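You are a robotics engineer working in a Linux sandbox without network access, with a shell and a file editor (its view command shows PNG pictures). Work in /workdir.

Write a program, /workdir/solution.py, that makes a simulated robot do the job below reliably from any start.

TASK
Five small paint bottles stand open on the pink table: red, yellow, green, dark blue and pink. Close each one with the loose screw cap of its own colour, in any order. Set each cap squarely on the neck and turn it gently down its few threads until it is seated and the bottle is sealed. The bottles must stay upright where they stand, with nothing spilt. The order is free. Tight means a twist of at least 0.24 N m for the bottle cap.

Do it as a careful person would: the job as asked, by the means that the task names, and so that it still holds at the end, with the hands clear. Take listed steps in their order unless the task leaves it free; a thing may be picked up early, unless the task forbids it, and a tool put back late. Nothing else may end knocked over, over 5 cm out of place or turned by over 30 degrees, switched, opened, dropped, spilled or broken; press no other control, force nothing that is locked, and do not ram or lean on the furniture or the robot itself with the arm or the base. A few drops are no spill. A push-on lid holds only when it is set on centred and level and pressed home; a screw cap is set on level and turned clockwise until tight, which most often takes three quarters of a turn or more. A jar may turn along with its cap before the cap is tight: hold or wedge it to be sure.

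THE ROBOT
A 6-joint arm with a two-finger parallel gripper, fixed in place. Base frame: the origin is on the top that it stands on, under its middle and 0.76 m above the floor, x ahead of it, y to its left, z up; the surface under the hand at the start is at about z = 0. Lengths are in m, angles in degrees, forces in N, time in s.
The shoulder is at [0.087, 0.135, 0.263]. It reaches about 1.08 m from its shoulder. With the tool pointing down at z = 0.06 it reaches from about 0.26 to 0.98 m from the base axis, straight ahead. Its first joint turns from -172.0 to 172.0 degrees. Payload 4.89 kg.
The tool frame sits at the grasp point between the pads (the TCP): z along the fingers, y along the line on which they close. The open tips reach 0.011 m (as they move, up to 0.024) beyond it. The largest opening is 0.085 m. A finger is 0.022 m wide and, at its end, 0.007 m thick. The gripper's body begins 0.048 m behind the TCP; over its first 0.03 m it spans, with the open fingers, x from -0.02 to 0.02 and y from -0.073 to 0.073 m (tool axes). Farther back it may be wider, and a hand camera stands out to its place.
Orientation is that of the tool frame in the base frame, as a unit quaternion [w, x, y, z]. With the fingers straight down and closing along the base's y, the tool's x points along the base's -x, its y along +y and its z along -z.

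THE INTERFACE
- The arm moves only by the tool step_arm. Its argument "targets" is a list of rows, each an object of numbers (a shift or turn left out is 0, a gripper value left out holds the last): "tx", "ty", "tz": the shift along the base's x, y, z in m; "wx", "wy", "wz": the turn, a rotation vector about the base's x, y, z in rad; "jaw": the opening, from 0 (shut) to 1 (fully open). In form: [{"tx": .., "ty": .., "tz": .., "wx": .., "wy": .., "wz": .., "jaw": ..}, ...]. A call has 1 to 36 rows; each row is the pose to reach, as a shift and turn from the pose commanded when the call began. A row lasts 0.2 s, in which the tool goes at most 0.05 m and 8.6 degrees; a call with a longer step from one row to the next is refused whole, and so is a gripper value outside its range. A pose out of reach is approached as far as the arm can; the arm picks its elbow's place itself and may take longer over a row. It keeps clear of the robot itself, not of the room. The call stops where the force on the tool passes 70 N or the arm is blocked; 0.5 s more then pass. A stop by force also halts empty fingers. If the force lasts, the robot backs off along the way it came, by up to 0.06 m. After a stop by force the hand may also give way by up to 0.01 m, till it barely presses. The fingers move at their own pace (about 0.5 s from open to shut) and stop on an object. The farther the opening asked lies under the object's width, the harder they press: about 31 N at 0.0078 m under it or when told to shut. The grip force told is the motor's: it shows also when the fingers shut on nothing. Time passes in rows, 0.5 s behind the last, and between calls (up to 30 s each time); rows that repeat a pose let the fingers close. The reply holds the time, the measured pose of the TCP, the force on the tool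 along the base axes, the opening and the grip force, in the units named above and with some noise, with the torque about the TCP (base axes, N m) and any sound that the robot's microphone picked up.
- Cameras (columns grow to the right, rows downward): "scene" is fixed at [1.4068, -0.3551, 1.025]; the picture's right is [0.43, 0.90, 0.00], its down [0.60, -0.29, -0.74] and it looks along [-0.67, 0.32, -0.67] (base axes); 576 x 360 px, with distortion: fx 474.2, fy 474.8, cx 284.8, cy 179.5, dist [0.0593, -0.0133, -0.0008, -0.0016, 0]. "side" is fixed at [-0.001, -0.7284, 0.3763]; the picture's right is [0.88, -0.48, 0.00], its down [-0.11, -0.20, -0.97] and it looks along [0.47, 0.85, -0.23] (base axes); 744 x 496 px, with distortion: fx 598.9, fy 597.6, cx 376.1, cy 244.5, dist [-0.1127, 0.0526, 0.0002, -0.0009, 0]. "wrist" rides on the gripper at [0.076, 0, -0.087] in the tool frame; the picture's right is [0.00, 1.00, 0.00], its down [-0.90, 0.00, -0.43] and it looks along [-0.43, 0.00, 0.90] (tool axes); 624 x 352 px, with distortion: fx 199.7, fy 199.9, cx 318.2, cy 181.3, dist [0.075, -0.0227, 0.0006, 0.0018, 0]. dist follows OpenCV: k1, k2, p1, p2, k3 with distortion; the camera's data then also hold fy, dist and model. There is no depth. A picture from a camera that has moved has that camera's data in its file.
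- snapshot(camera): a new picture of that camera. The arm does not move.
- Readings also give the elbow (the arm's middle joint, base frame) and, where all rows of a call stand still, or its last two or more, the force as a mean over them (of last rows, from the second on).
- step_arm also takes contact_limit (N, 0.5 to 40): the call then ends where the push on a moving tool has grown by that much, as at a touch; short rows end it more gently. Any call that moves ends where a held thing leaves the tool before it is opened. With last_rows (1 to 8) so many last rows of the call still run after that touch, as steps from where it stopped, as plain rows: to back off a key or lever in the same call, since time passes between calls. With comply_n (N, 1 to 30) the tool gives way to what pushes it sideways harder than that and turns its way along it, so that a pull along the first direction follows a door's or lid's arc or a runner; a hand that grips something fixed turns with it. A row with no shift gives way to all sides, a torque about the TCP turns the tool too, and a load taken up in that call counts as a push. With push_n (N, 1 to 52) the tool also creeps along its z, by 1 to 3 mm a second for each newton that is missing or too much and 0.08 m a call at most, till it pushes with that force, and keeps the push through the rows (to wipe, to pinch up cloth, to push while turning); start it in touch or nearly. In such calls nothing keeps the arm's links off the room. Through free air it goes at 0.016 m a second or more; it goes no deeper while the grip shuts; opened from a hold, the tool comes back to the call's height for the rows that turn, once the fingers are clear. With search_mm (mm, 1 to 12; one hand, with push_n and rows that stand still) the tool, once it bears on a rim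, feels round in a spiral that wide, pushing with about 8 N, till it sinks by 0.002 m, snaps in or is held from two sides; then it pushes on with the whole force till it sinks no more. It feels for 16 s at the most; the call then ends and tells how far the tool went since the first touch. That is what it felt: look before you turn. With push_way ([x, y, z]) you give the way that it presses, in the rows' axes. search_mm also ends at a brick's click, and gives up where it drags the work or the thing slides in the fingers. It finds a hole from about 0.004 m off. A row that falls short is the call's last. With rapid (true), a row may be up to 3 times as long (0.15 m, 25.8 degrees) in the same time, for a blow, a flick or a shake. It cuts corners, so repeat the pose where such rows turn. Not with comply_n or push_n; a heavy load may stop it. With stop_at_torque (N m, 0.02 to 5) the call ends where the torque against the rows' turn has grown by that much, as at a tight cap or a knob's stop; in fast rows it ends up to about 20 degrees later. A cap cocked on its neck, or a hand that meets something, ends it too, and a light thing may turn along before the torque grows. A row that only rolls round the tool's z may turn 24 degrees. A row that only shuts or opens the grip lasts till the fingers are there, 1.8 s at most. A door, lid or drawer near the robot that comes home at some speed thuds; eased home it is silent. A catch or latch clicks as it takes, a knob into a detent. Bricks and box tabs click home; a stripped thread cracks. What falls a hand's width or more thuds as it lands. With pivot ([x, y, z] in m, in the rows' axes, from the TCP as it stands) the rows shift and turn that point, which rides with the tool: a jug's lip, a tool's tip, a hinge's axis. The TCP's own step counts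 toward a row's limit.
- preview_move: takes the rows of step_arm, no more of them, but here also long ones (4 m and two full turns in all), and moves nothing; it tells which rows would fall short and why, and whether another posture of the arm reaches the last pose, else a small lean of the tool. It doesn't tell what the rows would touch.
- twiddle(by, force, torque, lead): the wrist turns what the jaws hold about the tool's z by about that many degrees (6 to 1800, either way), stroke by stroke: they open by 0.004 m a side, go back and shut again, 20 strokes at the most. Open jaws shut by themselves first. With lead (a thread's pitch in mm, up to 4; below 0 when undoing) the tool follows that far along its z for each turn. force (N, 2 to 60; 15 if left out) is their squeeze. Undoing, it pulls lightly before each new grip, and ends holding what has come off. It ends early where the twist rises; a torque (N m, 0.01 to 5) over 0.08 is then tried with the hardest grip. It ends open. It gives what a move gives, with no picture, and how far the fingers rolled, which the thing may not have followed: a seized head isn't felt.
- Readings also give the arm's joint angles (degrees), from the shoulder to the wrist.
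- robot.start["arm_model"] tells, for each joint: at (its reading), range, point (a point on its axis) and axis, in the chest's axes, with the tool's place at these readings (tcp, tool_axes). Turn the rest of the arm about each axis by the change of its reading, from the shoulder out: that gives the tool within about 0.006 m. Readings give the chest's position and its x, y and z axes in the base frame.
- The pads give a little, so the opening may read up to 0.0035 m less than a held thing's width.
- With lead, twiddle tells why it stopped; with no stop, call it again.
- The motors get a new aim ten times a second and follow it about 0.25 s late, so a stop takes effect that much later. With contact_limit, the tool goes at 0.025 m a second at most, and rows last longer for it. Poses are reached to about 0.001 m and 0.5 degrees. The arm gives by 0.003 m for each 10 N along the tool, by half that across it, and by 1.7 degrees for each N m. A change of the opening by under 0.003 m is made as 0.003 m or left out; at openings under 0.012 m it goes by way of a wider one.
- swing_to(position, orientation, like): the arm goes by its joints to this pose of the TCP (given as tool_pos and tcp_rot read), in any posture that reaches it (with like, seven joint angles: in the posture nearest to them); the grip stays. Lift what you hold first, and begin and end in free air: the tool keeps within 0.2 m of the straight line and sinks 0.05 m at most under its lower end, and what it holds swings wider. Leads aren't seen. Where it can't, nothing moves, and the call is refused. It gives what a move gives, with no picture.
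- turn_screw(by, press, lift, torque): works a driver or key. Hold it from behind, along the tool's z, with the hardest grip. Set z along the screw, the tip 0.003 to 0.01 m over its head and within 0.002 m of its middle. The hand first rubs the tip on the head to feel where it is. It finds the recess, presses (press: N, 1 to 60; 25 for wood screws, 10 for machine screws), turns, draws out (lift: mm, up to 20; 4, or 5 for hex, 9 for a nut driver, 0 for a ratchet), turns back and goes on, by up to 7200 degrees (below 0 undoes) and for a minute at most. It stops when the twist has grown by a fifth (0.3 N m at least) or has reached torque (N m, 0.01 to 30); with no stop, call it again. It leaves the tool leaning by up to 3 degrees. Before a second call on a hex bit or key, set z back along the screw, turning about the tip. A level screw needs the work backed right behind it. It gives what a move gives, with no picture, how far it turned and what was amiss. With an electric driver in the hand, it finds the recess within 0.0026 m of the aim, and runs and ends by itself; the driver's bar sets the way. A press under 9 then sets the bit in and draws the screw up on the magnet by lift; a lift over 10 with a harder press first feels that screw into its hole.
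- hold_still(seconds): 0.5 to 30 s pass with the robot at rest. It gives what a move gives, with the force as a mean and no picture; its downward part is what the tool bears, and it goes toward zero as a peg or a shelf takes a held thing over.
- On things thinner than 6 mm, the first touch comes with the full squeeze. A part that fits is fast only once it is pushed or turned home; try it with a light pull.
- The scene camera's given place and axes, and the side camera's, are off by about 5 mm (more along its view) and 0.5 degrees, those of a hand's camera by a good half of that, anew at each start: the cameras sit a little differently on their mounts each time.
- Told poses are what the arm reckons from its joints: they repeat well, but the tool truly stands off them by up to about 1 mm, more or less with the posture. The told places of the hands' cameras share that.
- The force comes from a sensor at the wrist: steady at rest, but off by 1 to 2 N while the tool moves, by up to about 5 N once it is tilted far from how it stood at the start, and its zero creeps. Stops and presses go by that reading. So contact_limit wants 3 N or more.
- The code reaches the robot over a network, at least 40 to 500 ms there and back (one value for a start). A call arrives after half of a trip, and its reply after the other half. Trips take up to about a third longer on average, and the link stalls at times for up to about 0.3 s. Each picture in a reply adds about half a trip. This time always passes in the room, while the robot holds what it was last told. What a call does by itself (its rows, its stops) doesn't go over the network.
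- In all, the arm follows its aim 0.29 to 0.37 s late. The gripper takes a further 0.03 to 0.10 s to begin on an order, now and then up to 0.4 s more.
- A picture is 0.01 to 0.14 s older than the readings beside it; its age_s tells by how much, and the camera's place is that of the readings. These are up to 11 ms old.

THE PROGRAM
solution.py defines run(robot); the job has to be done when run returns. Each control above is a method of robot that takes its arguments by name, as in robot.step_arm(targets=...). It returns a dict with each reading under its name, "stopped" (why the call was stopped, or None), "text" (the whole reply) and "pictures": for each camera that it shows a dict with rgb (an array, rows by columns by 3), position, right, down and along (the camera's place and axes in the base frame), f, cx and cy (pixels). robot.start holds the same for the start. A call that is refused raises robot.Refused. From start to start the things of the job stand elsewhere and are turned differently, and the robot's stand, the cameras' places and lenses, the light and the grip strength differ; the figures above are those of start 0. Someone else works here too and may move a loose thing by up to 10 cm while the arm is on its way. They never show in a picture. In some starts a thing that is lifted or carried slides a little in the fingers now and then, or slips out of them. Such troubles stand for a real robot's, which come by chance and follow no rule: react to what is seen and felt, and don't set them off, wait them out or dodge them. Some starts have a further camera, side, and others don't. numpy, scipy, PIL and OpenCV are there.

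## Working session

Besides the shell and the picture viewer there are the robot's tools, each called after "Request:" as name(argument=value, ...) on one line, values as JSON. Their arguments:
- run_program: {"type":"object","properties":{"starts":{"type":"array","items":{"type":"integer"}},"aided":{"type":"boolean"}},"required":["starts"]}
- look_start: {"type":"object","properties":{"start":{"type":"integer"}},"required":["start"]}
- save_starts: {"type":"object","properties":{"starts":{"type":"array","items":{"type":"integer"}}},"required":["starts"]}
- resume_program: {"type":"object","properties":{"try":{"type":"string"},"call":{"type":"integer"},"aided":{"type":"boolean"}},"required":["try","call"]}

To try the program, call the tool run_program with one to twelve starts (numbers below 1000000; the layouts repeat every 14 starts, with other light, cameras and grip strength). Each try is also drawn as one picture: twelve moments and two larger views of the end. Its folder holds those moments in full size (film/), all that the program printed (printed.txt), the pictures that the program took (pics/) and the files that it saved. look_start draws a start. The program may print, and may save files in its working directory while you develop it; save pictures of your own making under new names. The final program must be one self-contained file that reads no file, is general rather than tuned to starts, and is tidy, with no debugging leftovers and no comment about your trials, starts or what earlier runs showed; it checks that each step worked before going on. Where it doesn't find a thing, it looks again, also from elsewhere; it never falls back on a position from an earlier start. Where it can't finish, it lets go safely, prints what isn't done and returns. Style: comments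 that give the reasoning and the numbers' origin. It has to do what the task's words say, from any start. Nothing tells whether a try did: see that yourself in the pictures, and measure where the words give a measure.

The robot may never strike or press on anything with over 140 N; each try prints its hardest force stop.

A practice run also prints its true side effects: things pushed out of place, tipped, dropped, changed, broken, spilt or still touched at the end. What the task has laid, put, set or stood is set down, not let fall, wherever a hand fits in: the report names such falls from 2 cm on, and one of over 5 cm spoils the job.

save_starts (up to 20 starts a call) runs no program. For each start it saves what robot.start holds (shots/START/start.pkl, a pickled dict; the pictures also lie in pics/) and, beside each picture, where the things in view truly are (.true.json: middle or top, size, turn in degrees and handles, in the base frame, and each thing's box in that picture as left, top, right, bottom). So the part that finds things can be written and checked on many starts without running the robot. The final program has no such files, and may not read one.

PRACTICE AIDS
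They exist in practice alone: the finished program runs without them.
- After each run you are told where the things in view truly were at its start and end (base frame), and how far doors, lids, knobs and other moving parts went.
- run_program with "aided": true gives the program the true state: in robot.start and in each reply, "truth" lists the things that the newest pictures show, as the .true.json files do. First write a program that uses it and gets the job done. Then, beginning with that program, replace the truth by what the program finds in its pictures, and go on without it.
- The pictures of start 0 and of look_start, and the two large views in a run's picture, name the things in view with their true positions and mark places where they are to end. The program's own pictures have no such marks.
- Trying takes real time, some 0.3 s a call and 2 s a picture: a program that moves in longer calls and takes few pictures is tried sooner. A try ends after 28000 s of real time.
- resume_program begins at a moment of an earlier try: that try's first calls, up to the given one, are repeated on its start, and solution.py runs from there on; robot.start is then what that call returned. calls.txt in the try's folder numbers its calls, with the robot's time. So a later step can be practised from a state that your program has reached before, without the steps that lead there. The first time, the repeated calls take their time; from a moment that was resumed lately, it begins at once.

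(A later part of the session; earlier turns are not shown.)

```bash
cd /workdir && cmp core.py core_035.py && wc -l core.py && sed -n 1,330p core.py
```

```text
1034 core.py
"""Close five open paint bottles, each with the screw cap of its own colour.

The wrist camera finds caps and bottles by their circular edges. Each cap is picked up, set on its
neck and run down with the fingers round it. A light bottle would spin long before the cap is
tight, so the last part of the turn is made with the shut fingertips pressing on the cap's top:
the table's friction then holds the bottle, and the wrist's torque sensor tells when it is tight.

A step that fails raises Setback, and that bottle is taken up again later from a new look. A cap
that has slipped out of the fingers is searched for, and stood up again if it has fallen over.

Lengths are in m, forces in N, twists in N m and angles in degrees.
"""
import math
from contextlib import suppress
from dataclasses import dataclass, replace
from typing import Optional

import cv2
import numpy as np
from scipy import ndimage
from scipy.spatial.transform import Rotation

# The arm, from robot.start["arm_model"].
AXIS = np.array([0.06, 0.0])    # where the first joint's axis stands
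SIDE_OFFSET = 0.134             # of the tool from the plane in which the arm folds
SHOULDER_Z = 0.263
ARM_SPAN = 0.813                # upper arm and forearm, less 4 mm so that the elbow stays bent
NEAREST = 0.22                  # to that axis: any nearer, the folded arm meets its own body
WRIST_BACK, WRIST_UP = 0.100, 0.242     # from the TCP of an upright tool to the forearm's end
ROLL_LIMIT = 165                # the last joint ends at 175
FIRST_ROLL = -160               # a rising roll turns clockwise, so work begins at the low end
TILTING_ROLL = -90              # a tilt about the tool's y is then made by the wrist alone
CAMERA_X = 0.076                # the wrist camera's place along the tool's x
FULL_OPENING = 0.085
OPENING = 0.05                  # 11 mm of room on each side of a cap
TIP_REACH = 0.0236              # of the shut fingertips beyond the TCP

# The things' measures.
CAP_RADIUS, CAP_HEIGHT = 0.014, 0.016
BOTTLE_RADIUS, BOTTLE_HEIGHT = 0.021, 0.110
NECK_LENGTH = 0.0095            # how far a cap drops over the neck before it rests on the thread
SEATED_TOP_Z = 0.114            # of a seated cap's top
PITCH = 0.004

# Heights of the TCP.
SURVEY_Z = 0.28
TRAVEL_Z = 0.17                 # a held cap then clears a closed bottle by 30 mm
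LOOK_Z = 0.16
GRASP_Z = 0.025                 # the fingertips end 3 mm over the table

# The circular edges (radius, height) by which a thing is known from above: a cap's top; a bottle's
# shoulder and open mouth; the shoulder and the cap's top of a closed one.
CIRCLES = {
    "cap": ((0.0136, CAP_HEIGHT),),
    "upturned cap": ((0.0136, CAP_HEIGHT),),
    "bottle": ((0.0208, 0.075), (0.0102, BOTTLE_HEIGHT)),
    "closed bottle": ((0.0208, 0.075), (0.0136, SEATED_TOP_Z)),
}
# A cap that has fallen on its side shows an oblong: (radius, height, direction of its axis).
OBLONGS = [(0.0138, 0.018, math.radians(axis)) for axis in range(0, 180, 10)]
# From right above, a cap's circle scores about 0.7, its oblong 0.4 or more, and a clear bottle
# 0.45; from aside, less.
LEAST_SCORE = {"cap": 0.5, "upturned cap": 0.42, "lying cap": 0.35,
               "bottle": 0.25, "closed bottle": 0.25}
# From afar and aslant, a bottle also shows its foot; and, unlike a cup, it has no wide circle at
# the height of its neck. The third number is the circle's weight.
OUTLINES = {
    "cap": ((0.0136, CAP_HEIGHT, 0.6),),
    "bottle": ((0.0208, 0.003, 1 / 3), (0.0208, 0.075, 1 / 3), (0.0102, BOTTLE_HEIGHT, 1 / 3),
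               (0.0208, 0.103, -1 / 3)),
}
# Shares of red, green and blue in each paint; the caps and the liquids have the same.
PAINTS = {
    "dark blue": (0.03, 0.04, 0.93),
    "red": (0.66, 0.16, 0.18),
    "yellow": (0.41, 0.38, 0.21),
    "green": (0.01, 0.51, 0.48),
    "pink": (0.42, 0.29, 0.29),
}

TIGHT_TWIST = 0.24              # asked for by the task
PRESS_FORCE = 57                # the table holds 0.004 to 0.006 N m per N
HARDEST_PRESS = 64              # it swings by 3 N while the tool turns, and the arm stops at 70
ROUNDS = 8                      # tries for each bottle
SURVEYS = 14                    # looks over the whole table


class Setback(Exception):
    """A step did not work out; the bottle is tried again from a new look."""


@dataclass
class Thing:
    kind: str
    colour: str
    xy: np.ndarray
    score: float
    axis: Optional[float] = None    # the direction (rad) of a lying cap's axis


# ---------------------------------------------------------------------------------- geometry

def polar(radius, azimuth):
    a = math.radians(azimuth)
    return AXIS + radius * np.array([math.cos(a), math.sin(a)])


def to_polar(xy):
    x, y = np.asarray(xy)[:2] - AXIS
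    return math.hypot(x, y), math.degrees(math.atan2(y, x))


def heading(xy):
    """The first joint's angle with the tool over xy."""
    radius, azimuth = to_polar(xy)
    return azimuth - math.degrees(math.asin(SIDE_OFFSET / max(radius, SIDE_OFFSET)))


def lean_needed(xy, z):
    """The outward lean (rad) that brings a far place within reach; 0 for all others."""
    out = math.sqrt(max(to_polar(xy)[0] ** 2 - SIDE_OFFSET ** 2, 0))
    reach = WRIST_BACK + math.sqrt(ARM_SPAN ** 2 - (z + WRIST_UP - SHOULDER_Z) ** 2)
    return max(0.0, out - reach) / math.hypot(WRIST_BACK, WRIST_UP)


def orientation(xy, z, roll):
    """The tool pointing down at this place, with the last joint at `roll`."""
    angles = (math.radians(heading(xy)), math.pi - lean_needed(xy, z), math.radians(roll))
    return Rotation.from_euler("ZYZ", angles)


def stand_for_camera(xy, z, roll):
    """Where the TCP has to be for the camera to look straight down on xy."""
    stand = np.array(xy, float)
    for _ in range(8):
        stand = xy - orientation(stand, z, roll).apply([CAMERA_X, 0, 0])[:2]
    return stand


def distance(a, b):
    return float(np.linalg.norm(np.asarray(a)[:2] - np.asarray(b)[:2]))


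def hand_clearance(xy, roll, bottles):
    """The least gap between the hand, gripping a cap on the table at xy, and any bottle."""
    def from_box(p, x_from, x_to, half_y):
        return math.hypot(max(x_from - p[0], p[0] - x_to, 0), max(abs(p[1]) - half_y, 0))

    to_tool = orientation(xy, GRASP_Z, roll).inv()
    gap = 0.04                  # more than this is no better
    for bottle in bottles:
        p = to_tool.apply([*(bottle - xy), 0])
        gap = min(gap,
                  from_box(p, -0.02, 0.02, 0.073) - BOTTLE_RADIUS,      # fingers and knuckles
                  from_box(p, 0.0, 0.10, 0.045) - CAP_RADIUS)           # camera, at neck height
    return gap


def askew(cap, roll):
    """By how much (0 to 90) the pads stand off a lying cap's axis; 0 for a cap on its end."""
    if cap.axis is None:
        return 0.0
    x, y, _ = orientation(cap.xy, GRASP_Z, roll).apply([1, 0, 0])
    return abs((math.degrees(math.atan2(y, x) - cap.axis) + 90) % 180 - 90)


def tilted(xy, angle):
    """The tool at the table, tilted about its y; a rising angle lifts the camera."""
    return orientation(xy, GRASP_Z, TILTING_ROLL) * Rotation.from_euler("y", angle, degrees=True)


def room_to_tilt(xy, points):
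    """1 or more if the hand passes these points as it tilts by 45 degrees to either side over xy.
    It is then lower than a bottle up to 0.2 m from there, over a width of 0.19 m."""
    p = tilted(xy, 0).inv().apply(np.pad(points - xy, ((0, 0), (0, 1))))
    return float(np.abs(p[:, :2] / (0.2, 0.095)).max(axis=1).min())


# ------------------------------------------------------------------------------------ vision

def axis_around(centre, half, pitch):
    n = round(half / pitch)
    return centre + pitch * np.arange(-n, n + 1)


class View:
    """A wrist picture, which can be resampled onto any level plane."""

    def __init__(self, picture):
        self.picture = picture
        self.eye = np.array(picture["position"], float)
        self.axes = np.array([picture["right"], picture["down"], picture["along"]], float)
        self.rgb = np.asarray(picture["rgb"], np.float32)
        # The root evens out light and shade, the median the exposure.
        self.tone = np.sqrt(self.rgb)
        self.tone *= 2 / max(float(np.median(self.tone[:190])), 1.0)
        # The fingers, and a cap between them, fill a wedge from row 190 down.
        rows, columns = np.indices(self.rgb.shape[:2])
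        hand = (rows > 190) & (np.abs(columns - picture["cx"]) < 95 + 1.5 * (rows - 190))
        self.clear = (~hand).astype(np.float32)

    def on_plane(self, image, xs, ys, z, border=cv2.BORDER_REPLICATE):
        points = np.dstack([*np.meshgrid(xs, ys), np.full((len(ys), len(xs)), z)])
        q = (points - self.eye) @ self.axes.T
        x, y = (q[..., i] / np.maximum(q[..., 2], 1e-3) for i in (0, 1))
        k1, k2, p1, p2, k3 = self.picture["dist"]
        r2 = np.minimum(x * x + y * y, 3.2)     # the lens model holds only inside the picture
        gain = 1 + r2 * (k1 + r2 * (k2 + r2 * k3))
        u = self.picture["f"] * (x * gain + 2 * p1 * x * y + p2 * (r2 + 2 * x * x))
        v = self.picture["fy"] * (y * gain + 2 * p2 * x * y + p1 * (r2 + 2 * y * y))
        return cv2.remap(image, (u + self.picture["cx"]).astype(np.float32),
                         (v + self.picture["cy"]).astype(np.float32),
                         cv2.INTER_LINEAR, borderMode=border)

    def visible(self, xs, ys, z):
        return self.on_plane(self.clear, xs, ys, z, cv2.BORDER_CONSTANT)

    def is_hollow(self, xy):
        """An upturned cap's inside has at most 2/3 of the brightness of its 2.5 mm wide rim."""
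        xs, ys = (axis_around(c, CAP_RADIUS, 0.0005) for c in xy)
        image = self.on_plane(self.rgb, xs, ys, CAP_HEIGHT)
        radius = np.hypot(*np.meshgrid(xs - xy[0], ys - xy[1]))
        inside, rim = (image[(a <= radius) & (radius < b)].mean(axis=0)
                       for a, b in ((0, 0.007), (0.011, 0.0125)))
        return inside.max() < 0.8 * rim[inside.argmax()]

    def stands_out(self, xy, z, axis):
        """Whether the colour changes across all four sides of a lying cap's oblong, as it does not
        at a corner or a shadow. Even pink differs from the table by 0.04 in its shares."""
        xs, ys = (axis_around(c, 0.022, 0.0005) for c in xy)
        image = self.on_plane(self.rgb, xs, ys, z) + 4
        shares = image / image.sum(axis=2, keepdims=True)
        x, y = np.meshgrid(xs - xy[0], ys - xy[1])
        for quarter in range(4):
            turned = (x + 1j * y) * np.exp(-1j * (axis + quarter * math.pi / 2))
            out, across = np.roll((CAP_HEIGHT / 2, CAP_RADIUS), quarter)
            inside, outside = (shares[(np.abs(turned.real - out - off) < 0.0015)
                                      & (np.abs(turned.imag) < across - 0.002)].mean(axis=0)
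                               for off in (-0.003, 0.0035))
            if np.linalg.norm(inside - outside) < 0.03:
                return False
        return True

    def colour_at(self, xy, z, hollow=False):
        """The paint that most pixels round xy are nearest to. The table and the clear plastic
        pass for pink too, so a vote for pink counts less. The light in a hollow has been
        reflected twice, which squares its colour."""
        xs, ys = (axis_around(c, 0.008, 0.001) for c in xy)
        image = cv2.blur(self.tone if hollow else self.rgb, (3, 3))
        pixels = self.on_plane(image, xs, ys, z).reshape(-1, 1, 3)
        shares = pixels / np.maximum(pixels.sum(axis=2, keepdims=True), 1)
        nearest = np.linalg.norm(shares - np.array(list(PAINTS.values())), axis=2).argmin(axis=1)
        votes = dict(zip(PAINTS, np.bincount(nearest, minlength=len(PAINTS))))
        votes["pink"] /= 1 if hollow else 3
        return max(votes, key=votes.get)

    def table(self, xs, ys):
        """R B / G^2 is over 1.3 on the pink table, lit or shaded, and under 1.15 on the floor."""
        r, g, b = cv2.split(self.on_plane(cv2.blur(self.rgb, (7, 7)) + 8, xs, ys, 0.0))
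        return r * b > 1.25 * g * g

    def shows_table_near(self, xy):
        xs, ys = (axis_around(c, 0.07, 0.01) for c in xy)
        return np.mean(self.table(xs, ys) * self.visible(xs, ys, 0.0)) > 0.1

    def bare_and_taken(self):
        """The places under the camera that are bare table, and those off it or at some edge."""
        xs, ys = (axis_around(c, 0.15, 0.003) for c in self.eye[:2])
        image = self.on_plane(cv2.GaussianBlur(self.tone, (0, 0), 1.5), xs, ys, 0.0)
        edge = cv2.morphologyEx(image, cv2.MORPH_GRADIENT, np.ones((3, 3))).max(axis=2) > 0.3
        bare = self.table(xs, ys) & ~edge
        seen = cv2.erode(self.visible(xs, ys, 0.0), np.ones((7, 7))) > 0.99
        places = np.dstack(np.meshgrid(xs, ys))
        return places[seen & bare], places[seen & ~bare]

    def match(self, xs, ys, radius, z, axis=None):
        """For each centre on the grid: how much of this circle lies along an edge (0 to 1). With
        the direction of an axis (rad), it is the oblong of a cap on its side instead."""
        pitch = xs[1] - xs[0]
        width = max(0.0005, pitch / 2)
        image = cv2.GaussianBlur(self.on_plane(self.tone, xs, ys, z), (0, 0), 0.8 * width / pitch)
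        gx, gy = (cv2.Sobel(image, -1, *d) / (8000 * pitch) for d in ((1, 0), (0, 1)))
        # Edge directions are taken as double angles, so light-to-dark counts like dark-to-light.
        # The table's grain makes steps of about 0.03 a mm; what is well above that counts fully.
        strength = np.sqrt((gx * gx + gy * gy).sum(axis=2))
        weight = 1 / ((strength + 1e-4) * (strength + 0.07))
        x, y = np.meshgrid(*[axis_around(0.0, radius + 0.002 + 3 * width, pitch)] * 2)
        off, normal = np.hypot(x, y) - radius, np.arctan2(y, x)
        if axis is not None:
            turned = (x + 1j * y) * np.exp(-1j * axis)
            ends, sides = np.abs(turned.real) - CAP_HEIGHT / 2, np.abs(turned.imag) - radius
            off, normal = np.maximum(ends, sides), axis + (sides > ends) * math.pi / 2
        ring = np.exp(-0.5 * (off / width) ** 2)
        ring = ring / ring.sum() * np.exp(2j * normal)
        return (cv2.filter2D(weight * (gx * gx - gy * gy).sum(axis=2), -1, ring.real.copy())
                + cv2.filter2D(weight * 2 * (gx * gy).sum(axis=2), -1, ring.imag.copy()))

    def match_at(self, xy, radius, z):
        xs, ys = (axis_around(c, radius + 0.003, 0.0005) for c in xy)
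        return float(self.match(xs, ys, radius, z)[len(ys) // 2, len(xs) // 2])

    def fit(self, circles, xy, reach):
        """The circles' best common centre within `reach` of xy, and the worst one's score."""
        pitch = 0.0005
        margin = round((BOTTLE_RADIUS + 0.003) / pitch)
        xs, ys = (axis_around(c, reach + margin * pitch, pitch) for c in xy)
        maps = np.array([self.match(xs, ys, *circle) for circle in circles])
        total = maps.sum(axis=0)
        inner = total[margin:-margin, margin:-margin]
        i, j = np.add(np.unravel_index(inner.argmax(), inner.shape), margin)

        def vertex(a, b, c):
            return pitch * np.clip(0.5 * (a - c) / min(a - 2 * b + c, -1e-9), -1, 1)

        centre = np.array([xs[j] + vertex(*total[i, j - 1:j + 2]),
                           ys[i] + vertex(*total[i - 1:i + 2, j])])
        return centre, float(maps[:, i, j].min())

    def thing_below(self, kind):
        """What best passes for a cap, or for a bottle, within 25 mm from under the camera."""
        return self.cap_below() if kind == "cap" else self.bottle_below()

    def cap_below(self):
        centre, score = self.fit(CIRCLES["cap"], self.eye[:2], 0.025)
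        if score < LEAST_SCORE["cap"]:
            fits = {oblong: self.fit([oblong], self.eye[:2], 0.025) for oblong in OBLONGS}
            (_, z, axis), (middle, best) = max(fits.items(), key=lambda item: item[1][1])
            if best > score:
                best = best if self.stands_out(middle, z, axis) else 0.0
                return Thing("lying cap", self.colour_at(middle, z), middle, best, axis)
```

```bash
cd /workdir && sed -n 330,700p core.py
```

```text
                return Thing("lying cap", self.colour_at(middle, z), middle, best, axis)
        hollow = self.is_hollow(centre)
        return Thing("upturned cap" if hollow else "cap",
                     self.colour_at(centre, CAP_HEIGHT, hollow), centre, score)

    def bottle_below(self):
        fits = {kind: self.fit(CIRCLES[kind], self.eye[:2], 0.025)
                for kind in ("bottle", "closed bottle")}
        as_open, as_closed = (sum(self.match_at(centre, *circle) for circle in CIRCLES[kind])
                              for kind, (centre, _) in fits.items())
        # An open neck's outside passes for a cap's edge, so an open bottle fits both models about
        # alike (0.9 to 1.3); a closed one reaches 0.75 at most.
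        kind = "bottle" if as_open > 0.81 * as_closed else "closed bottle"
        centre, score = fits[kind]
        return Thing(kind, self.colour_at(centre, CIRCLES[kind][-1][1]), centre, score)


def spot(views, kind, oblongs=()):
    """What may be things of this kind, or show one of these oblongs, from overlapping views."""
    pitch, half = 0.0015, 170           # each view is used up to 0.25 m from under its eye
    top = CIRCLES[kind][-1][1]
    cells = np.round(np.array([view.eye[:2] for view in views]) / pitch).astype(int)
    low, high = cells.min(axis=0) - half, cells.max(axis=0) + half + 1
    all_xs, all_ys = (pitch * np.arange(a, b) for a, b in zip(low, high))
    total, weights = np.zeros((2, len(all_ys), len(all_xs)), np.float32)
    best_weight, best_view = np.zeros_like(total), np.zeros(total.shape, int)
    for index, (view, cell) in enumerate(zip(views, cells - low)):
        columns, rows = (slice(c - half, c + half + 1) for c in cell)
        xs, ys = all_xs[columns], all_ys[rows]
        score = sum(share * view.match(xs, ys, r, z) for r, z, share in OUTLINES[kind])
        for oblong in oblongs:
            score = np.maximum(score, 0.65 * view.match(xs, ys, *oblong))
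        # Steep views count most, as they show whole circles; the dilation forgives the 3 mm by
        # which the camera may sit off its told place.
        slant = np.hypot(*np.meshgrid(xs - view.eye[0], ys - view.eye[1])) / (view.eye[2] - top)
        weight = (np.clip((1.0 - slant) / 0.7, 0, 1)
                  * cv2.erode(view.visible(xs, ys, top), np.ones((13, 13))))
        total[rows, columns] += weight * cv2.dilate(score, np.ones((5, 5)))
        weights[rows, columns] += weight
        best_view[rows, columns][weight > best_weight[rows, columns]] = index
        best_weight[rows, columns] = np.maximum(best_weight[rows, columns], weight)
    score = cv2.GaussianBlur(total / (weights + 0.2), (0, 0), 1.5)
    things = []
    for i, j in np.argwhere((score == ndimage.maximum_filter(score, 27)) & (score > 0.16)):
        xy = np.array([all_xs[j], all_ys[i]])
        colour = views[best_view[i, j]].colour_at(xy, min(top, 0.1))
        things.append(Thing(kind, colour, xy, score[i, j]))
    return things


# --------------------------------------------------------------------------------------- arm

class Arm:
    """Moves of the tool, and the newest readings."""

    def __init__(self, robot):
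        self.robot = robot
        self.state = robot.start
        self.held_width = 2 * CAP_RADIUS

    @property
    def position(self):
        return np.array(self.state["tool_pos"], float)

    @property
    def rotation(self):
        w, x, y, z = self.state["tcp_rot"]
        return Rotation.from_quat([x, y, z, w])

    @property
    def level_axes(self):
        """Turns a shift along the tool's x and y into one along the base's."""
        return self.rotation.as_matrix()[:2, :2]

    @property
    def roll(self):
        return self.state["joint angles"][-1]

    @property
    def force(self):
        return np.array(self.state.get("mean force", self.state["contact_force"]), float)

    @property
    def twist(self):
        return self.state["ft_torque"][2]

    @staticmethod
    def rows(moves):
        return [dict(zip(("tx", "ty", "tz", "wx", "wy", "wz"), map(float, (*shift, *turn))))
                for shift, turn in moves]

    def reaches(self, poses):
        """Whether the arm could go through these (position, rotation) from where it stands."""
        moves = [(p - self.position, (r * self.rotation.inv()).as_rotvec()) for p, r in poses]
        return "fall short" not in self.robot.preview_move(targets=self.rows(moves))["text"]

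    def send(self, moves, opening=None, **options):
        """Run rows of (shift, turn); tells why the call stopped, or None."""
        rows = self.rows(moves)
        if opening is not None:
            for row in rows:
                row["jaw"] = opening / FULL_OPENING
        self.state = self.robot.step_arm(targets=rows, **options)
        return self.state["stopped"]

    def nudge(self, shift=(0, 0, 0), turn=(0, 0, 0), rows=1, rest=0, **options):
        """An even move in `rows` rows, and `rest` more rows at its end."""
        parts = [min(1.0, (i + 1) / rows) for i in range(rows + rest)]
        return self.send([(np.multiply(shift, p), np.multiply(turn, p)) for p in parts], **options)

    def grip(self, opening):
        self.nudge(rest=3, opening=opening)

    def take(self, width):
        """Grip with about 18 N: fingers that are told to shut would fling a cap that slips out."""
        self.held_width = width
        self.grip(width - 0.0045)
        if not self.holds_cap():
            self.grip(OPENING)
            raise Setback("the cap was missed")

    def holds_cap(self):
        """The pads give, so a cap reads up to 3.5 mm narrower than it is. A grip that has gone
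        slack is renewed first: only then does the opening tell whether the cap is still there."""
        if self.state["finger_force"] < 5:
            self.grip(0.0)
        return -0.0035 < self.state["gripper_width"] - self.held_width < 0.002

    def descend(self, z):
        """Go straight down to z in short rows; True if something stops the tool on the way.

        The force reading jitters on the move, so a touch counts when it comes twice at one height.
        """
        touched_at = math.inf
        while (drop := self.position[2] - z) > 0.0005:
            rows = min(36, math.ceil(drop / 0.002))
            stopped = self.nudge((0, 0, -drop), rows=rows, contact_limit=4)
            if not stopped:
                break
            if "left the tool" in stopped:
                raise Setback("the cap slipped out")
            if touched_at - self.position[2] < 0.001:
                return True
            touched_at = self.position[2]
        return False

    def rise(self, z=TRAVEL_Z):
        lift = z - self.position[2]
        if lift > 0.012:
            self.nudge((0, 0, lift), rows=math.ceil(lift / 0.025))

    def travel(self, xy, z, roll, opening=None):
        """Go there upright. The way is straight, which keeps a carried cap over the table, except
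        that it bends round the base."""
        least = min(to_polar(self.position)[0], to_polar(xy)[0], 0.35)
        path = []
        for *place, height, angle in np.linspace((*self.position, self.roll), (*xy, z, roll), 600):
            radius, azimuth = to_polar(place)
            place = polar(max(radius, least), azimuth)
            path.append((np.array([*place, height]), orientation(place, height, angle)))
        self.follow(path, opening)

    def glide(self, position, rotation):
        """Go straight to this pose."""
        begin, turn = self.position, (rotation * self.rotation.inv()).as_rotvec()
        self.follow([(begin + part * (position - begin),
                      Rotation.from_rotvec((part - 1) * turn) * rotation)
                     for part in np.linspace(0, 1, 100)])

    def follow(self, path, opening=None):
        """Go along a close-spaced list of (position, rotation)."""
        origin = last = (self.position, self.rotation)
        poses = []
        for pose in path:
            # A row may go 0.05 m and 8.6 degrees; these are some two thirds of that.
            if (np.linalg.norm(pose[0] - last[0]) > 0.033
                    or (pose[1] * last[1].inv()).magnitude() > math.radians(5.7)):
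                poses.append(last := pose)
        poses += [path[-1]] * 2
        for first in range(0, len(poses), 22):      # 22 rows turn less than half a turn
            leg = poses[first:first + 22]
            moves = [(p - origin[0], (r * origin[1].inv()).as_rotvec()) for p, r in leg]
            stopped = self.send(moves, opening)
            if stopped:
                raise Setback(f"a move was cut short ({stopped})")
            origin = leg[-1]

    def settle(self, xy, z, roll):
        """Travel, then work off what is left of the error: the arm arrives within about 1 mm."""
        self.travel(xy, z, roll)
        for _ in range(2):
            if distance(xy, self.position) > 0.0006:
                self.nudge(np.array([*xy, z]) - self.position, rest=1)
        if distance(xy, self.position) > 0.002:
            raise Setback("the place is out of reach")

    def look(self):
        return View(self.robot.snapshot(camera="wrist")["pictures"]["wrist"])


# ----------------------------------------------------------------------------------- finding

class Finder:
    """Keeps track of where things probably are, and measures them from straight above."""

    def __init__(self, arm):
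        self.arm = arm
        self.hints = {"cap": [], "bottle": []}      # what the surveys took for such things
        self.known = {"cap": {}, "bottle": {}}      # by colour: what was checked from close by
        self.handled = set()                        # colours whose cap the fingers have been at
        self.camera_error = {}                      # by kind: how far off it appears, in tool axes
        self.surveys = 0

    def find(self, kind, colour, roll=FIRST_ROLL):
        """The thing, measured afresh; or None.

        If it is not where it was last seen, look round there, and then over the whole table.
        """
        known = self.known[kind]
        if colour in known:
            thing = self.measure(kind, known[colour].xy, roll)
            if thing and thing.colour == colour:
                known[colour] = thing
            else:
                self.survey(around=known.pop(colour).xy)
        self.check_hints(kind, colour)
        if colour not in known and self.surveys < SURVEYS:
            self.survey()
            self.check_hints(kind, colour)
        return known.get(colour)

    def bottles_near(self, xy):
        """The bottles' places, with a new look at each that could have got into the hand's way:
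        the hand spans 0.1 m from xy, and a thing may be moved by as much again."""
        known = self.known["bottle"]
        for colour in PAINTS:
            if colour not in known or distance(known[colour].xy, xy) < 0.2:
                self.find("bottle", colour)
        return [bottle.xy for bottle in known.values()]

    def survey(self, around=None):
        """Look over the table in front of the robot, or only round one place.

        The views lie on arcs, about 0.2 m from each other, so that each place is seen from
        several. An outer one is taken only if an earlier one shows the table going on there.
        """
        shift = 0.4 * self.surveys % 1      # of a step: each survey sees the things anew
        if around is None:
            self.surveys += 1
        views = []
        self.arm.rise()
        for arc, radius in enumerate((0.34, 0.53, 0.72, 0.92)):
            steps = math.ceil(math.radians(120) * (radius - 0.04) / 0.2)
            azimuths = 35 - 120 * (np.arange(steps + 1) + shift) / steps
            for azimuth in azimuths[::-1] if arc % 2 else azimuths:
                middle = polar(radius - 0.03, azimuth)
                if around is not None:
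                    wanted = distance(middle, around) < 0.23
                else:
                    wanted = arc == 0 or any(view.shows_table_near(middle) for view in views)
                if wanted:
                    stand = polar(radius, azimuth)
                    self.arm.travel(stand, SURVEY_Z, heading(stand) - azimuth)
                    views.append(self.arm.look())
        for kind, old in self.hints.items():
            oblongs = OBLONGS[::2] if kind == "cap" and self.handled else ()
            # Keep to what the arm reaches, and to the sector that the views cover well.
            new = [thing for thing in (spot(views, kind, oblongs) if views else [])
                   if NEAREST < to_polar(thing.xy)[0] < 0.99 and -105 < to_polar(thing.xy)[1] < 38]
            if around is not None:
                new = ([thing for thing in new if distance(thing.xy, around) < 0.15]
                       + [thing for thing in old if distance(thing.xy, around) >= 0.15])
            self.hints[kind] = new
        return views

    def free_place(self):
        """The place on the table where the hand has the most room to tilt; or None."""
        bottles = np.array([bottle.xy for colour in PAINTS
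                            if (bottle := self.find("bottle", colour))])
        bare, taken = map(np.vstack, zip(*(view.bare_and_taken() for view in self.survey())))
        places = [xy for xy in np.unique(bare.round(2), axis=0)[::3]
                  if 0.38 < to_polar(xy)[0] < 0.75 and -80 < to_polar(xy)[1] < 20
                  and room_to_tilt(xy, bottles) >= 1]
        taken = np.unique(taken.round(2), axis=0)
        # Most other things are flat, so a gap to a bottle has to be wider to count as much.
        places.sort(key=lambda xy: -min(room_to_tilt(xy, taken), 0.6 * room_to_tilt(xy, bottles)))
        while places:
            best = places[0]
            self.arm.travel(best, TRAVEL_Z, TILTING_ROLL)
            if self.arm.reaches([(np.array([*best, GRASP_Z]), tilted(best, angle))
                                 for angle in (0, 50, -50)]):
                return best
            places = [xy for xy in places if distance(xy, best) > 0.04]
        return None

    def check_hints(self, kind, colour):
        """Look at the hints from close by, the likeliest first, until this thing is known."""
        hints = self.hints[kind]
        # A colour seen from afar may be wrong, so it only sets the order.
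        hints.sort(key=lambda hint: hint.score * (1 if hint.colour == colour else 0.6))
        roll = FIRST_ROLL if self.surveys % 2 else -90      # a new search, a new side to look from
        while hints and colour not in self.known[kind]:
            hint = hints.pop()
            thing = None if self.is_known(hint) else self.measure(kind, hint.xy, roll)
            if thing is None or self.is_known(thing):
                continue
            # A closed bottle or a fallen cap can only be the robot's own doing.
            if thing.kind != kind and thing.colour not in self.handled:
                continue
            if thing.kind == "lying cap" or self.has_right_height(kind, thing):
                self.known[kind].setdefault(thing.colour, thing)
                if kind not in self.camera_error:
                    self.calibrate(kind, thing.xy)

    def is_known(self, thing):
        """Whether it is, or belongs to, something checked before: no two stand within 25 mm."""
        return any(distance(thing.xy, other.xy) < 0.025
                   for things in self.known.values() for other in things.values())

    def look_down(self, xy, roll):
        # Close to the base, the camera has to ride beside the tool instead of beyond it.
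        if to_polar(stand_for_camera(xy, LOOK_Z, roll))[0] < NEAREST:
            roll = -90
        self.arm.rise()
        self.arm.travel(stand_for_camera(xy, LOOK_Z, roll), LOOK_Z, roll)
        return self.arm.look()

    def error(self, kind):
        """How far off things of this kind appear as the tool now stands."""
        any_kind = next(iter(self.camera_error.values()), np.zeros(2))
        return self.arm.level_axes @ self.camera_error.get(kind, any_kind)

    def measure(self, kind, xy, roll):
        """The thing of this kind near xy, seen with the camera right over it; or None."""
        for _ in range(3):
            thing = self.look_down(xy, roll).thing_below(kind)
            from_aside = distance(thing.xy, xy) > 0.008
            if thing.score < LEAST_SCORE[thing.kind] * (0.6 if from_aside else 1):
                return None
            thing.xy -= self.error(kind)
            if distance(thing.xy, xy) < 0.004:
                return thing
            xy = thing.xy
        return None

    def has_right_height(self, kind, thing):
        """From straight above, an empty cup shows a bottle's circles. From 40 mm aside, its bottom
        appears shifted by 20 mm, while no circle of a real neck does by more than 7 mm."""
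        view = self.look_down(thing.xy + self.arm.level_axes @ (0.04, 0), self.arm.roll)
        expected = thing.xy + self.error(kind)
        centre, score = view.fit(CIRCLES[thing.kind][-1:], expected, 0.02)
        return score > 0.35 and distance(centre, expected) < 0.011

    def calibrate(self, kind, xy):
        """The camera sits some mm off its told place. That error turns with the tool, so it is half
        the difference between two views from opposite sides."""
        if lean_needed(stand_for_camera(xy, LOOK_Z, 90), LOOK_Z) > math.radians(1):
            return
        places = []
        for roll in (-90, 90):
            thing = self.look_down(xy, roll).thing_below(kind)
            if abs(self.arm.roll - roll) > 3 or thing.score < LEAST_SCORE[kind]:
                return          # the next thing of this kind may suit better
            places.append(thing.xy)
        error = self.arm.level_axes.T @ (places[1] - places[0]) / 2
        if np.linalg.norm(error) < 0.009:
            self.camera_error[kind] = error


# --------------------------------------------------------------------------------------- job
```

```bash
cd /workdir && sed -n 700,1100p core.py
```

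```text
@dataclass
class Grasp:
    """A cap in the fingers."""
    cap: Thing
    roll: float         # with which it was taken from the table
    foot: np.ndarray    # the middle of its lower edge, in the tool frame


class Job:
    MOST_SLIDE = 0.007  # of a cap up the fingers; with more, their tips would meet the shoulder
    RUN_DOWN = 228      # the thread runs free for 240 degrees

    def __init__(self, robot):
        self.arm = Arm(robot)
        self.finder = Finder(self.arm)
        self.grasp = None
        self.failed_rolls = {colour: [] for colour in PAINTS}

    def close(self, colour):
        """Close this bottle, from whatever state it is in; gives the twist reached."""
        self.free_hand()
        bottle = self.find("bottle", colour)
        if bottle.kind != "closed bottle":
            self.pick_cap(self.upright_cap(colour))
            self.set_on(self.find("bottle", colour))
            try:
                self.run_down()
            finally:
                self.let_go()   # once turned, the cap would lift the bottle
            bottle = self.find("bottle", colour)
        twist = self.tighten(bottle)
        if self.find("bottle", colour).kind != "closed bottle":
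            raise Setback("the bottle is not seen standing with its cap on")
        return twist

    def find(self, kind, colour, roll=FIRST_ROLL):
        thing = self.finder.find(kind, colour, roll)
        if thing is None:
            raise Setback(f"the {kind} was not found")
        return thing

    def upright_cap(self, colour):
        """The cap, stood up first if it has fallen over. From above it can't be told which end
        of a lying cap is the open one, so a first turn may leave it on its top."""
        for _ in range(3):
            cap = self.find("cap", colour)
            if cap.kind == "cap":
                return cap
            self.turn_over(cap)
        raise Setback("the cap could not be stood up")

    def choose_roll(self, cap, bottles):
        """The roll with the most room for the hand. Room counts less where the fingers have met
        something before; and a lying cap has to be taken squarely, by its sides or its ends."""
        def merit(roll):
            untried = all(abs((roll - other + 90) % 180 - 90) > 40
                          for other in self.failed_rolls[cap.colour])
            return round(hand_clearance(cap.xy, roll, bottles), 3) * (1 if untried else 0.3)

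        return max((roll for roll in range(FIRST_ROLL, ROLL_LIMIT, 5)
                    if not 6 < askew(cap, roll) < 84), key=merit)

    def pick_cap(self, seen):
        arm, failed = self.arm, self.failed_rolls[seen.colour]
        bottles = self.finder.bottles_near(seen.xy)
        roll = self.choose_roll(seen, bottles)
        cap = self.find("cap", seen.colour, roll)
        if cap.kind != seen.kind or distance(cap.xy, seen.xy) > 0.012:
            raise Setback("the cap was moved")
        # Right beside a bottle, the cap is taken off centre: the pads reach 11 mm to each side.
        aside = np.clip(0.004 - hand_clearance(cap.xy, roll, bottles), 0, 0.009)
        xy = cap.xy + orientation(cap.xy, GRASP_Z, roll).apply([aside, 0, 0])[:2]
        if hand_clearance(xy, roll, bottles) < 0.002:
            raise Setback("there is no room for the hand at the cap")
        del self.finder.known["cap"][cap.colour]    # taken or missed, it has to be found anew
        self.finder.handled.add(cap.colour)
        failed.append(roll)
        arm.travel(xy, LOOK_Z, roll, OPENING)
        if arm.descend(GRASP_Z + 0.02):
            raise Setback("something is in the way to the cap")
        arm.settle(xy, GRASP_Z + 0.02, roll)
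        # A touch in the last 6 mm, as of the hand on a bottle's neck, still leaves enough to grip.
        if arm.descend(GRASP_Z) and arm.position[2] > GRASP_Z + 0.006:
            raise Setback("the hand came down on something")
        arm.take(CAP_HEIGHT if askew(cap, roll) > 45 else 2 * CAP_RADIUS)
        failed.pop()
        # The fingers have centred the cap along the tool's y.
        foot = arm.rotation.inv().apply(np.array([*cap.xy, 0]) - arm.position) * (1, 0, 1)
        self.grasp = Grasp(cap, roll, foot)
        arm.rise()
        self.check_grasp()

    def set_down(self, xy, roll):
        """Set the held cap on the table at xy; the open fingers stay round it."""
        arm, cap = self.arm, self.grasp.cap
        arm.travel(xy - orientation(xy, GRASP_Z, roll).apply(self.grasp.foot)[:2], TRAVEL_Z, roll)
        # The cap may have slid along the fingers, so the table is felt for.
        blocked = arm.descend(GRASP_Z - 0.012) and arm.position[2] > GRASP_Z + 0.015
        self.check_grasp()
        if blocked:
            raise Setback("the place for the cap is taken")
        arm.grip(OPENING)
        self.grasp = None
        self.finder.known["cap"][cap.colour] = replace(cap, xy=xy)

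    def turn_over(self, cap):
        """Take a fallen cap to a free place, and tip it over there till it stands on an end."""
        arm, place = self.arm, self.finder.free_place()
        if place is None:
            raise Setback("there is no room to turn the fallen cap over")
        self.pick_cap(cap)
        self.set_down(place, TILTING_ROLL + (90 if arm.held_width == CAP_HEIGHT else 0))
        arm.travel(place, GRASP_Z, TILTING_ROLL)
        try:
            if cap.kind == "upturned cap":
                self.quarter_turn(place, lying=False)
            self.quarter_turn(place, lying=True)
        finally:
            arm.grip(OPENING)
            arm.rise()
            arm.glide(arm.position, tilted(place, 0))

    def quarter_turn(self, xy, lying):
        """Tip the cap between the open fingers over by 90 degrees: grip it with the hand tilted one
        way, and set it down with the hand tilted the other way."""
        arm = self.arm
        # With the cap's middle here, at the pads' ends, their corners stay 3 mm over the table.
        middle = (0.004 if lying else -0.004, 0, 0.022)
        before, after = (CAP_RADIUS, CAP_HEIGHT / 2) if lying else (CAP_HEIGHT / 2, CAP_RADIUS)

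        def tilt(angle, height, lift):
            """Swing over by way of a lift; True if the way down to this height is blocked."""
            rotation = tilted(xy, angle)
            position = np.array([*xy, height]) - rotation.apply(middle)
            arm.nudge((0, 0, lift), rows=3)
            arm.glide(position + (0, 0, lift), rotation)
            return arm.descend(position[2])

        if tilt(45, before, 0.008):
            raise Setback("the fingers came down on something")
        arm.take(2 * CAP_RADIUS)
        tilt(-45, after - 0.002, 0.018)
        arm.grip(OPENING)

    def check_grasp(self):
        if not self.arm.holds_cap():
            raise Setback("the cap slipped out")

    def touch_with_cap(self, lowest):
        """Lower the cap until it bears; gives the TCP's height."""
        touched = self.arm.descend(lowest)
        self.check_grasp()
        if not touched:
            raise Setback("no bottle was felt under the cap")
        return self.arm.position[2]

    def set_on(self, bottle):
        """Lower the cap over the neck, down to the start of the thread.

        The cap clears the neck by only 0.7 mm, about the arm's own scatter, and feeling round on
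        the rim would tip so light a bottle. So the cap is lifted again whenever it meets the rim,
        and is tried at the likeliest place that the touches so far have not ruled out.
        """
        arm, foot = self.arm, self.grasp.foot
        unslid = BOTTLE_HEIGHT + foot[2]        # the TCP's height with the cap on the rim
        above = unslid + 0.011
        upright = orientation(bottle.xy, above, FIRST_ROLL)
        centred = bottle.xy - upright.apply(foot)[:2]
        # The cap may have slid along the fingers, so the rim is first felt for, 5 mm off centre.
        aim = centred - upright.apply([0.005, 0, 0])[:2]
        arm.travel(aim, LOOK_Z, FIRST_ROLL)
        arm.settle(aim, above, FIRST_ROLL)
        rim = self.touch_with_cap(unslid - 0.02)
        places = centred + np.dstack(np.meshgrid(*[axis_around(0.0, 0.006, 0.00025)] * 2))
        # The errors of camera and arm add up to 1 or 2 mm as a rule, but can reach 5.
        chance = (1 + (np.linalg.norm(places - centred, axis=2) / 0.002) ** 2) ** -2
        drift = np.zeros(2)                     # how far the arm tends to land from its aim
        for _ in range(110):
            if unslid - rim > self.MOST_SLIDE:
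                raise Setback("the cap has slid too far up the fingers")
            aim = places.reshape(-1, 2)[ndimage.gaussian_filter(chance, 2).argmax()]
            up, across = (0, 0, 0.004), (*(aim - drift - arm.position[:2]), 0.004)
            arm.send([(shift, (0, 0, 0)) for shift in (up, up, across, across)])
            height = self.touch_with_cap(rim - NECK_LENGTH - 0.008)
            if height < rim - 2 / 3 * NECK_LENGTH:
                return
            rim, landed = height, arm.position[:2]
            drift += 0.5 * (landed - aim)
            chance *= 1 - 0.9 * np.exp(-(np.linalg.norm(places - landed, axis=2) / 0.001) ** 4)
        raise Setback("the cap did not slip over the neck")

    def run_down(self):
        """Turn the cap down its free thread. A push of 15 N keeps the bottle from turning along."""
        arm = self.arm
        axis = arm.rotation.apply([0, 0, 1])
        off_centre = self.grasp.foot * (1, 0, 0)
        if np.linalg.norm(off_centre) > 0.002:
            arm.grip(OPENING)
            arm.nudge(arm.rotation.apply(off_centre), rows=2, rest=1)
        arm.grip(0.0)
        arm.nudge(rest=7, push_n=15)
        height = arm.position[2]
        try:
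            for part in (1, 2, 3):
                if arm.nudge(turn=axis * math.radians(self.RUN_DOWN / 3), rows=13, push_n=15):
                    raise Setback("the turn of the cap was cut short")
                lead = PITCH * self.RUN_DOWN / 360 * part / 3
                if not 0.6 * lead - 0.0007 < height - arm.position[2] < lead + 0.004:
                    raise Setback("the cap does not follow the thread")
        finally:
            arm.nudge(rest=6, push_n=1)

    def let_go(self):
        self.arm.grip(OPENING)
        self.grasp = None
        self.arm.rise()

    def tighten(self, bottle):
        """Press on the cap's top with the shut fingertips, and turn until the cap is tight."""
        arm = self.arm
        if bottle.kind != "closed bottle":
            raise Setback("the cap is not seen on the bottle")
        seated = SEATED_TOP_Z + TIP_REACH
        above = seated + 0.015      # clears even a cap that only lies on the rim
        xy = bottle.xy - orientation(bottle.xy, above, FIRST_ROLL).apply([0, 0, TIP_REACH])[:2]
        arm.grip(0.0)
        arm.travel(xy, LOOK_Z, FIRST_ROLL)
        arm.settle(xy, above, FIRST_ROLL)
        press = Press(arm)
        # An open mouth is 4 mm lower than a seated cap's top, a cap at the thread's start 3 higher.
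        if not arm.descend(seated - 0.006) or not -0.002 < arm.position[2] - seated < 0.0045:
            raise Setback("the cap is not felt on the thread")
        try:
            press.build_up()
            twist = press.turn_until_tight()
        finally:
            press.release()
        if arm.position[2] - seated > 0.002:
            raise Setback("the cap is stuck above its seat")
        return twist

    def free_hand(self):
        """Get back up to free air; a cap that is still in the fingers is set down where it lay."""
        arm = self.arm
        arm.rise()
        if self.grasp and arm.holds_cap():
            self.set_down(self.grasp.cap.xy, self.grasp.roll)
            arm.rise()
        self.grasp = None


class Press:
    """A hard, straight push with the tool, made in small steps from where it stands in free air.

    The arm gives under it by 0.35 to 0.6 mm a newton, and would creep outward by about 0.23 of
    that. A bottle tips at a side force of a fifth of the push, so each step also takes out side
    force and lean.
    """

    def __init__(self, arm):
        self.arm = arm
        twists = []
        for _ in range(3):
            arm.nudge(rest=2)
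            twists.append(arm.twist)
        self.zero_twist, self.zero_force = np.mean(twists), arm.force
        self.place, self.axis = arm.position[:2], arm.rotation.apply([0, 0, 1])
        self.shifted, self.tilted = np.zeros(3), np.zeros(3)

    @property
    def twist(self):
        return self.arm.twist - self.zero_twist

    def step(self, push, roll):
        """Get nearer to this push and turn clockwise by `roll`; gives the push reached."""
        arm = self.arm
        force = arm.force - self.zero_force
        deeper = np.clip(0.0003 * (push - force[2]), -0.002, 0.004)
        outward = polar(1, heading(self.place)) - AXIS
        astray = arm.position[:2] - 0.0003 * force[:2] - self.place
        shift = np.array([*(-0.6 * astray - 0.23 * deeper * outward), -deeper])
        tilt = 0.6 * np.cross(arm.rotation.apply([0, 0, 1]), self.axis)
        self.shifted += shift
        self.tilted += tilt
        # Rolling about the axis as commanded, not as it stands, keeps the tilt's direction.
        spin = Rotation.from_rotvec(self.tilted).apply(self.axis) * math.radians(roll)
        if arm.nudge(shift, tilt + spin, rows=2 if roll else 4, rest=0 if roll else 2):
            self.shifted, self.tilted = np.zeros(3), np.zeros(3)    # a stop ends the push itself
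            raise Setback("the press on the cap was cut short")
        return arm.force[2] - self.zero_force[2]

    def build_up(self):
        for _ in range(16):
            if self.step(PRESS_FORCE, roll=0) > PRESS_FORCE - 2.5:
                break

    def turn_until_tight(self):
        """Turn in steps of 4 degrees; gives the twist reached.

        One twist reading scatters by about 0.03 N m, so two must be far over the mark, or five
        a little. The twist rises within 9 steps; if it stalls, the bottle is turning along and
        has to be pressed harder.
        """
        twists = [0.0] * 5
        while self.arm.roll < ROLL_LIMIT and (loaded := sum(t > 0.15 for t in twists)) < 24:
            self.step(PRESS_FORCE if loaded < 9 else HARDEST_PRESS, roll=4)
            twists.append(self.twist)
            if min(twists[-2:]) > TIGHT_TWIST + 0.07:
                return np.mean(twists[-2:])
            if np.mean(twists[-5:]) > TIGHT_TWIST + 0.03:
                return np.mean(twists[-5:])
        raise Setback("the cap did not get tight")

    def release(self):
        self.arm.nudge(-self.shifted, -self.tilted, rows=8, rest=1)


def run(robot):
    job = Job(robot)
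    undone = dict.fromkeys(PAINTS, "not tried")
    for _ in range(ROUNDS):
        for colour in list(undone):
            try:
                twist = job.close(colour)
                del undone[colour]
                print(f"The {colour} bottle is closed, with a twist of {twist:.2f} N m.")
            except (Setback, robot.Refused) as setback:
                undone[colour] = setback
                print(f"Setback at the {colour} bottle: {setback}.")
    with suppress(Setback, robot.Refused):
        job.free_hand()
        job.arm.rise(SURVEY_Z)
    for colour, reason in undone.items():
        print(f"Not done: the {colour} bottle ({reason}).")
```

```bash
cd /workdir && cp core.py solution.py && python3 -m py_compile solution.py && (python3 -m pyflakes solution.py 2>/dev/null; grep -nE "open\(|truth|pickle|np\.load|imread|imwrite|import os" solution.py; echo checked) && md5sum solution.py core.py
```

```text
checked
a7bf7e1c749c3b33511cfe43b46ef9ed  solution.py
a7bf7e1c749c3b33511cfe43b46ef9ed  core.py
```

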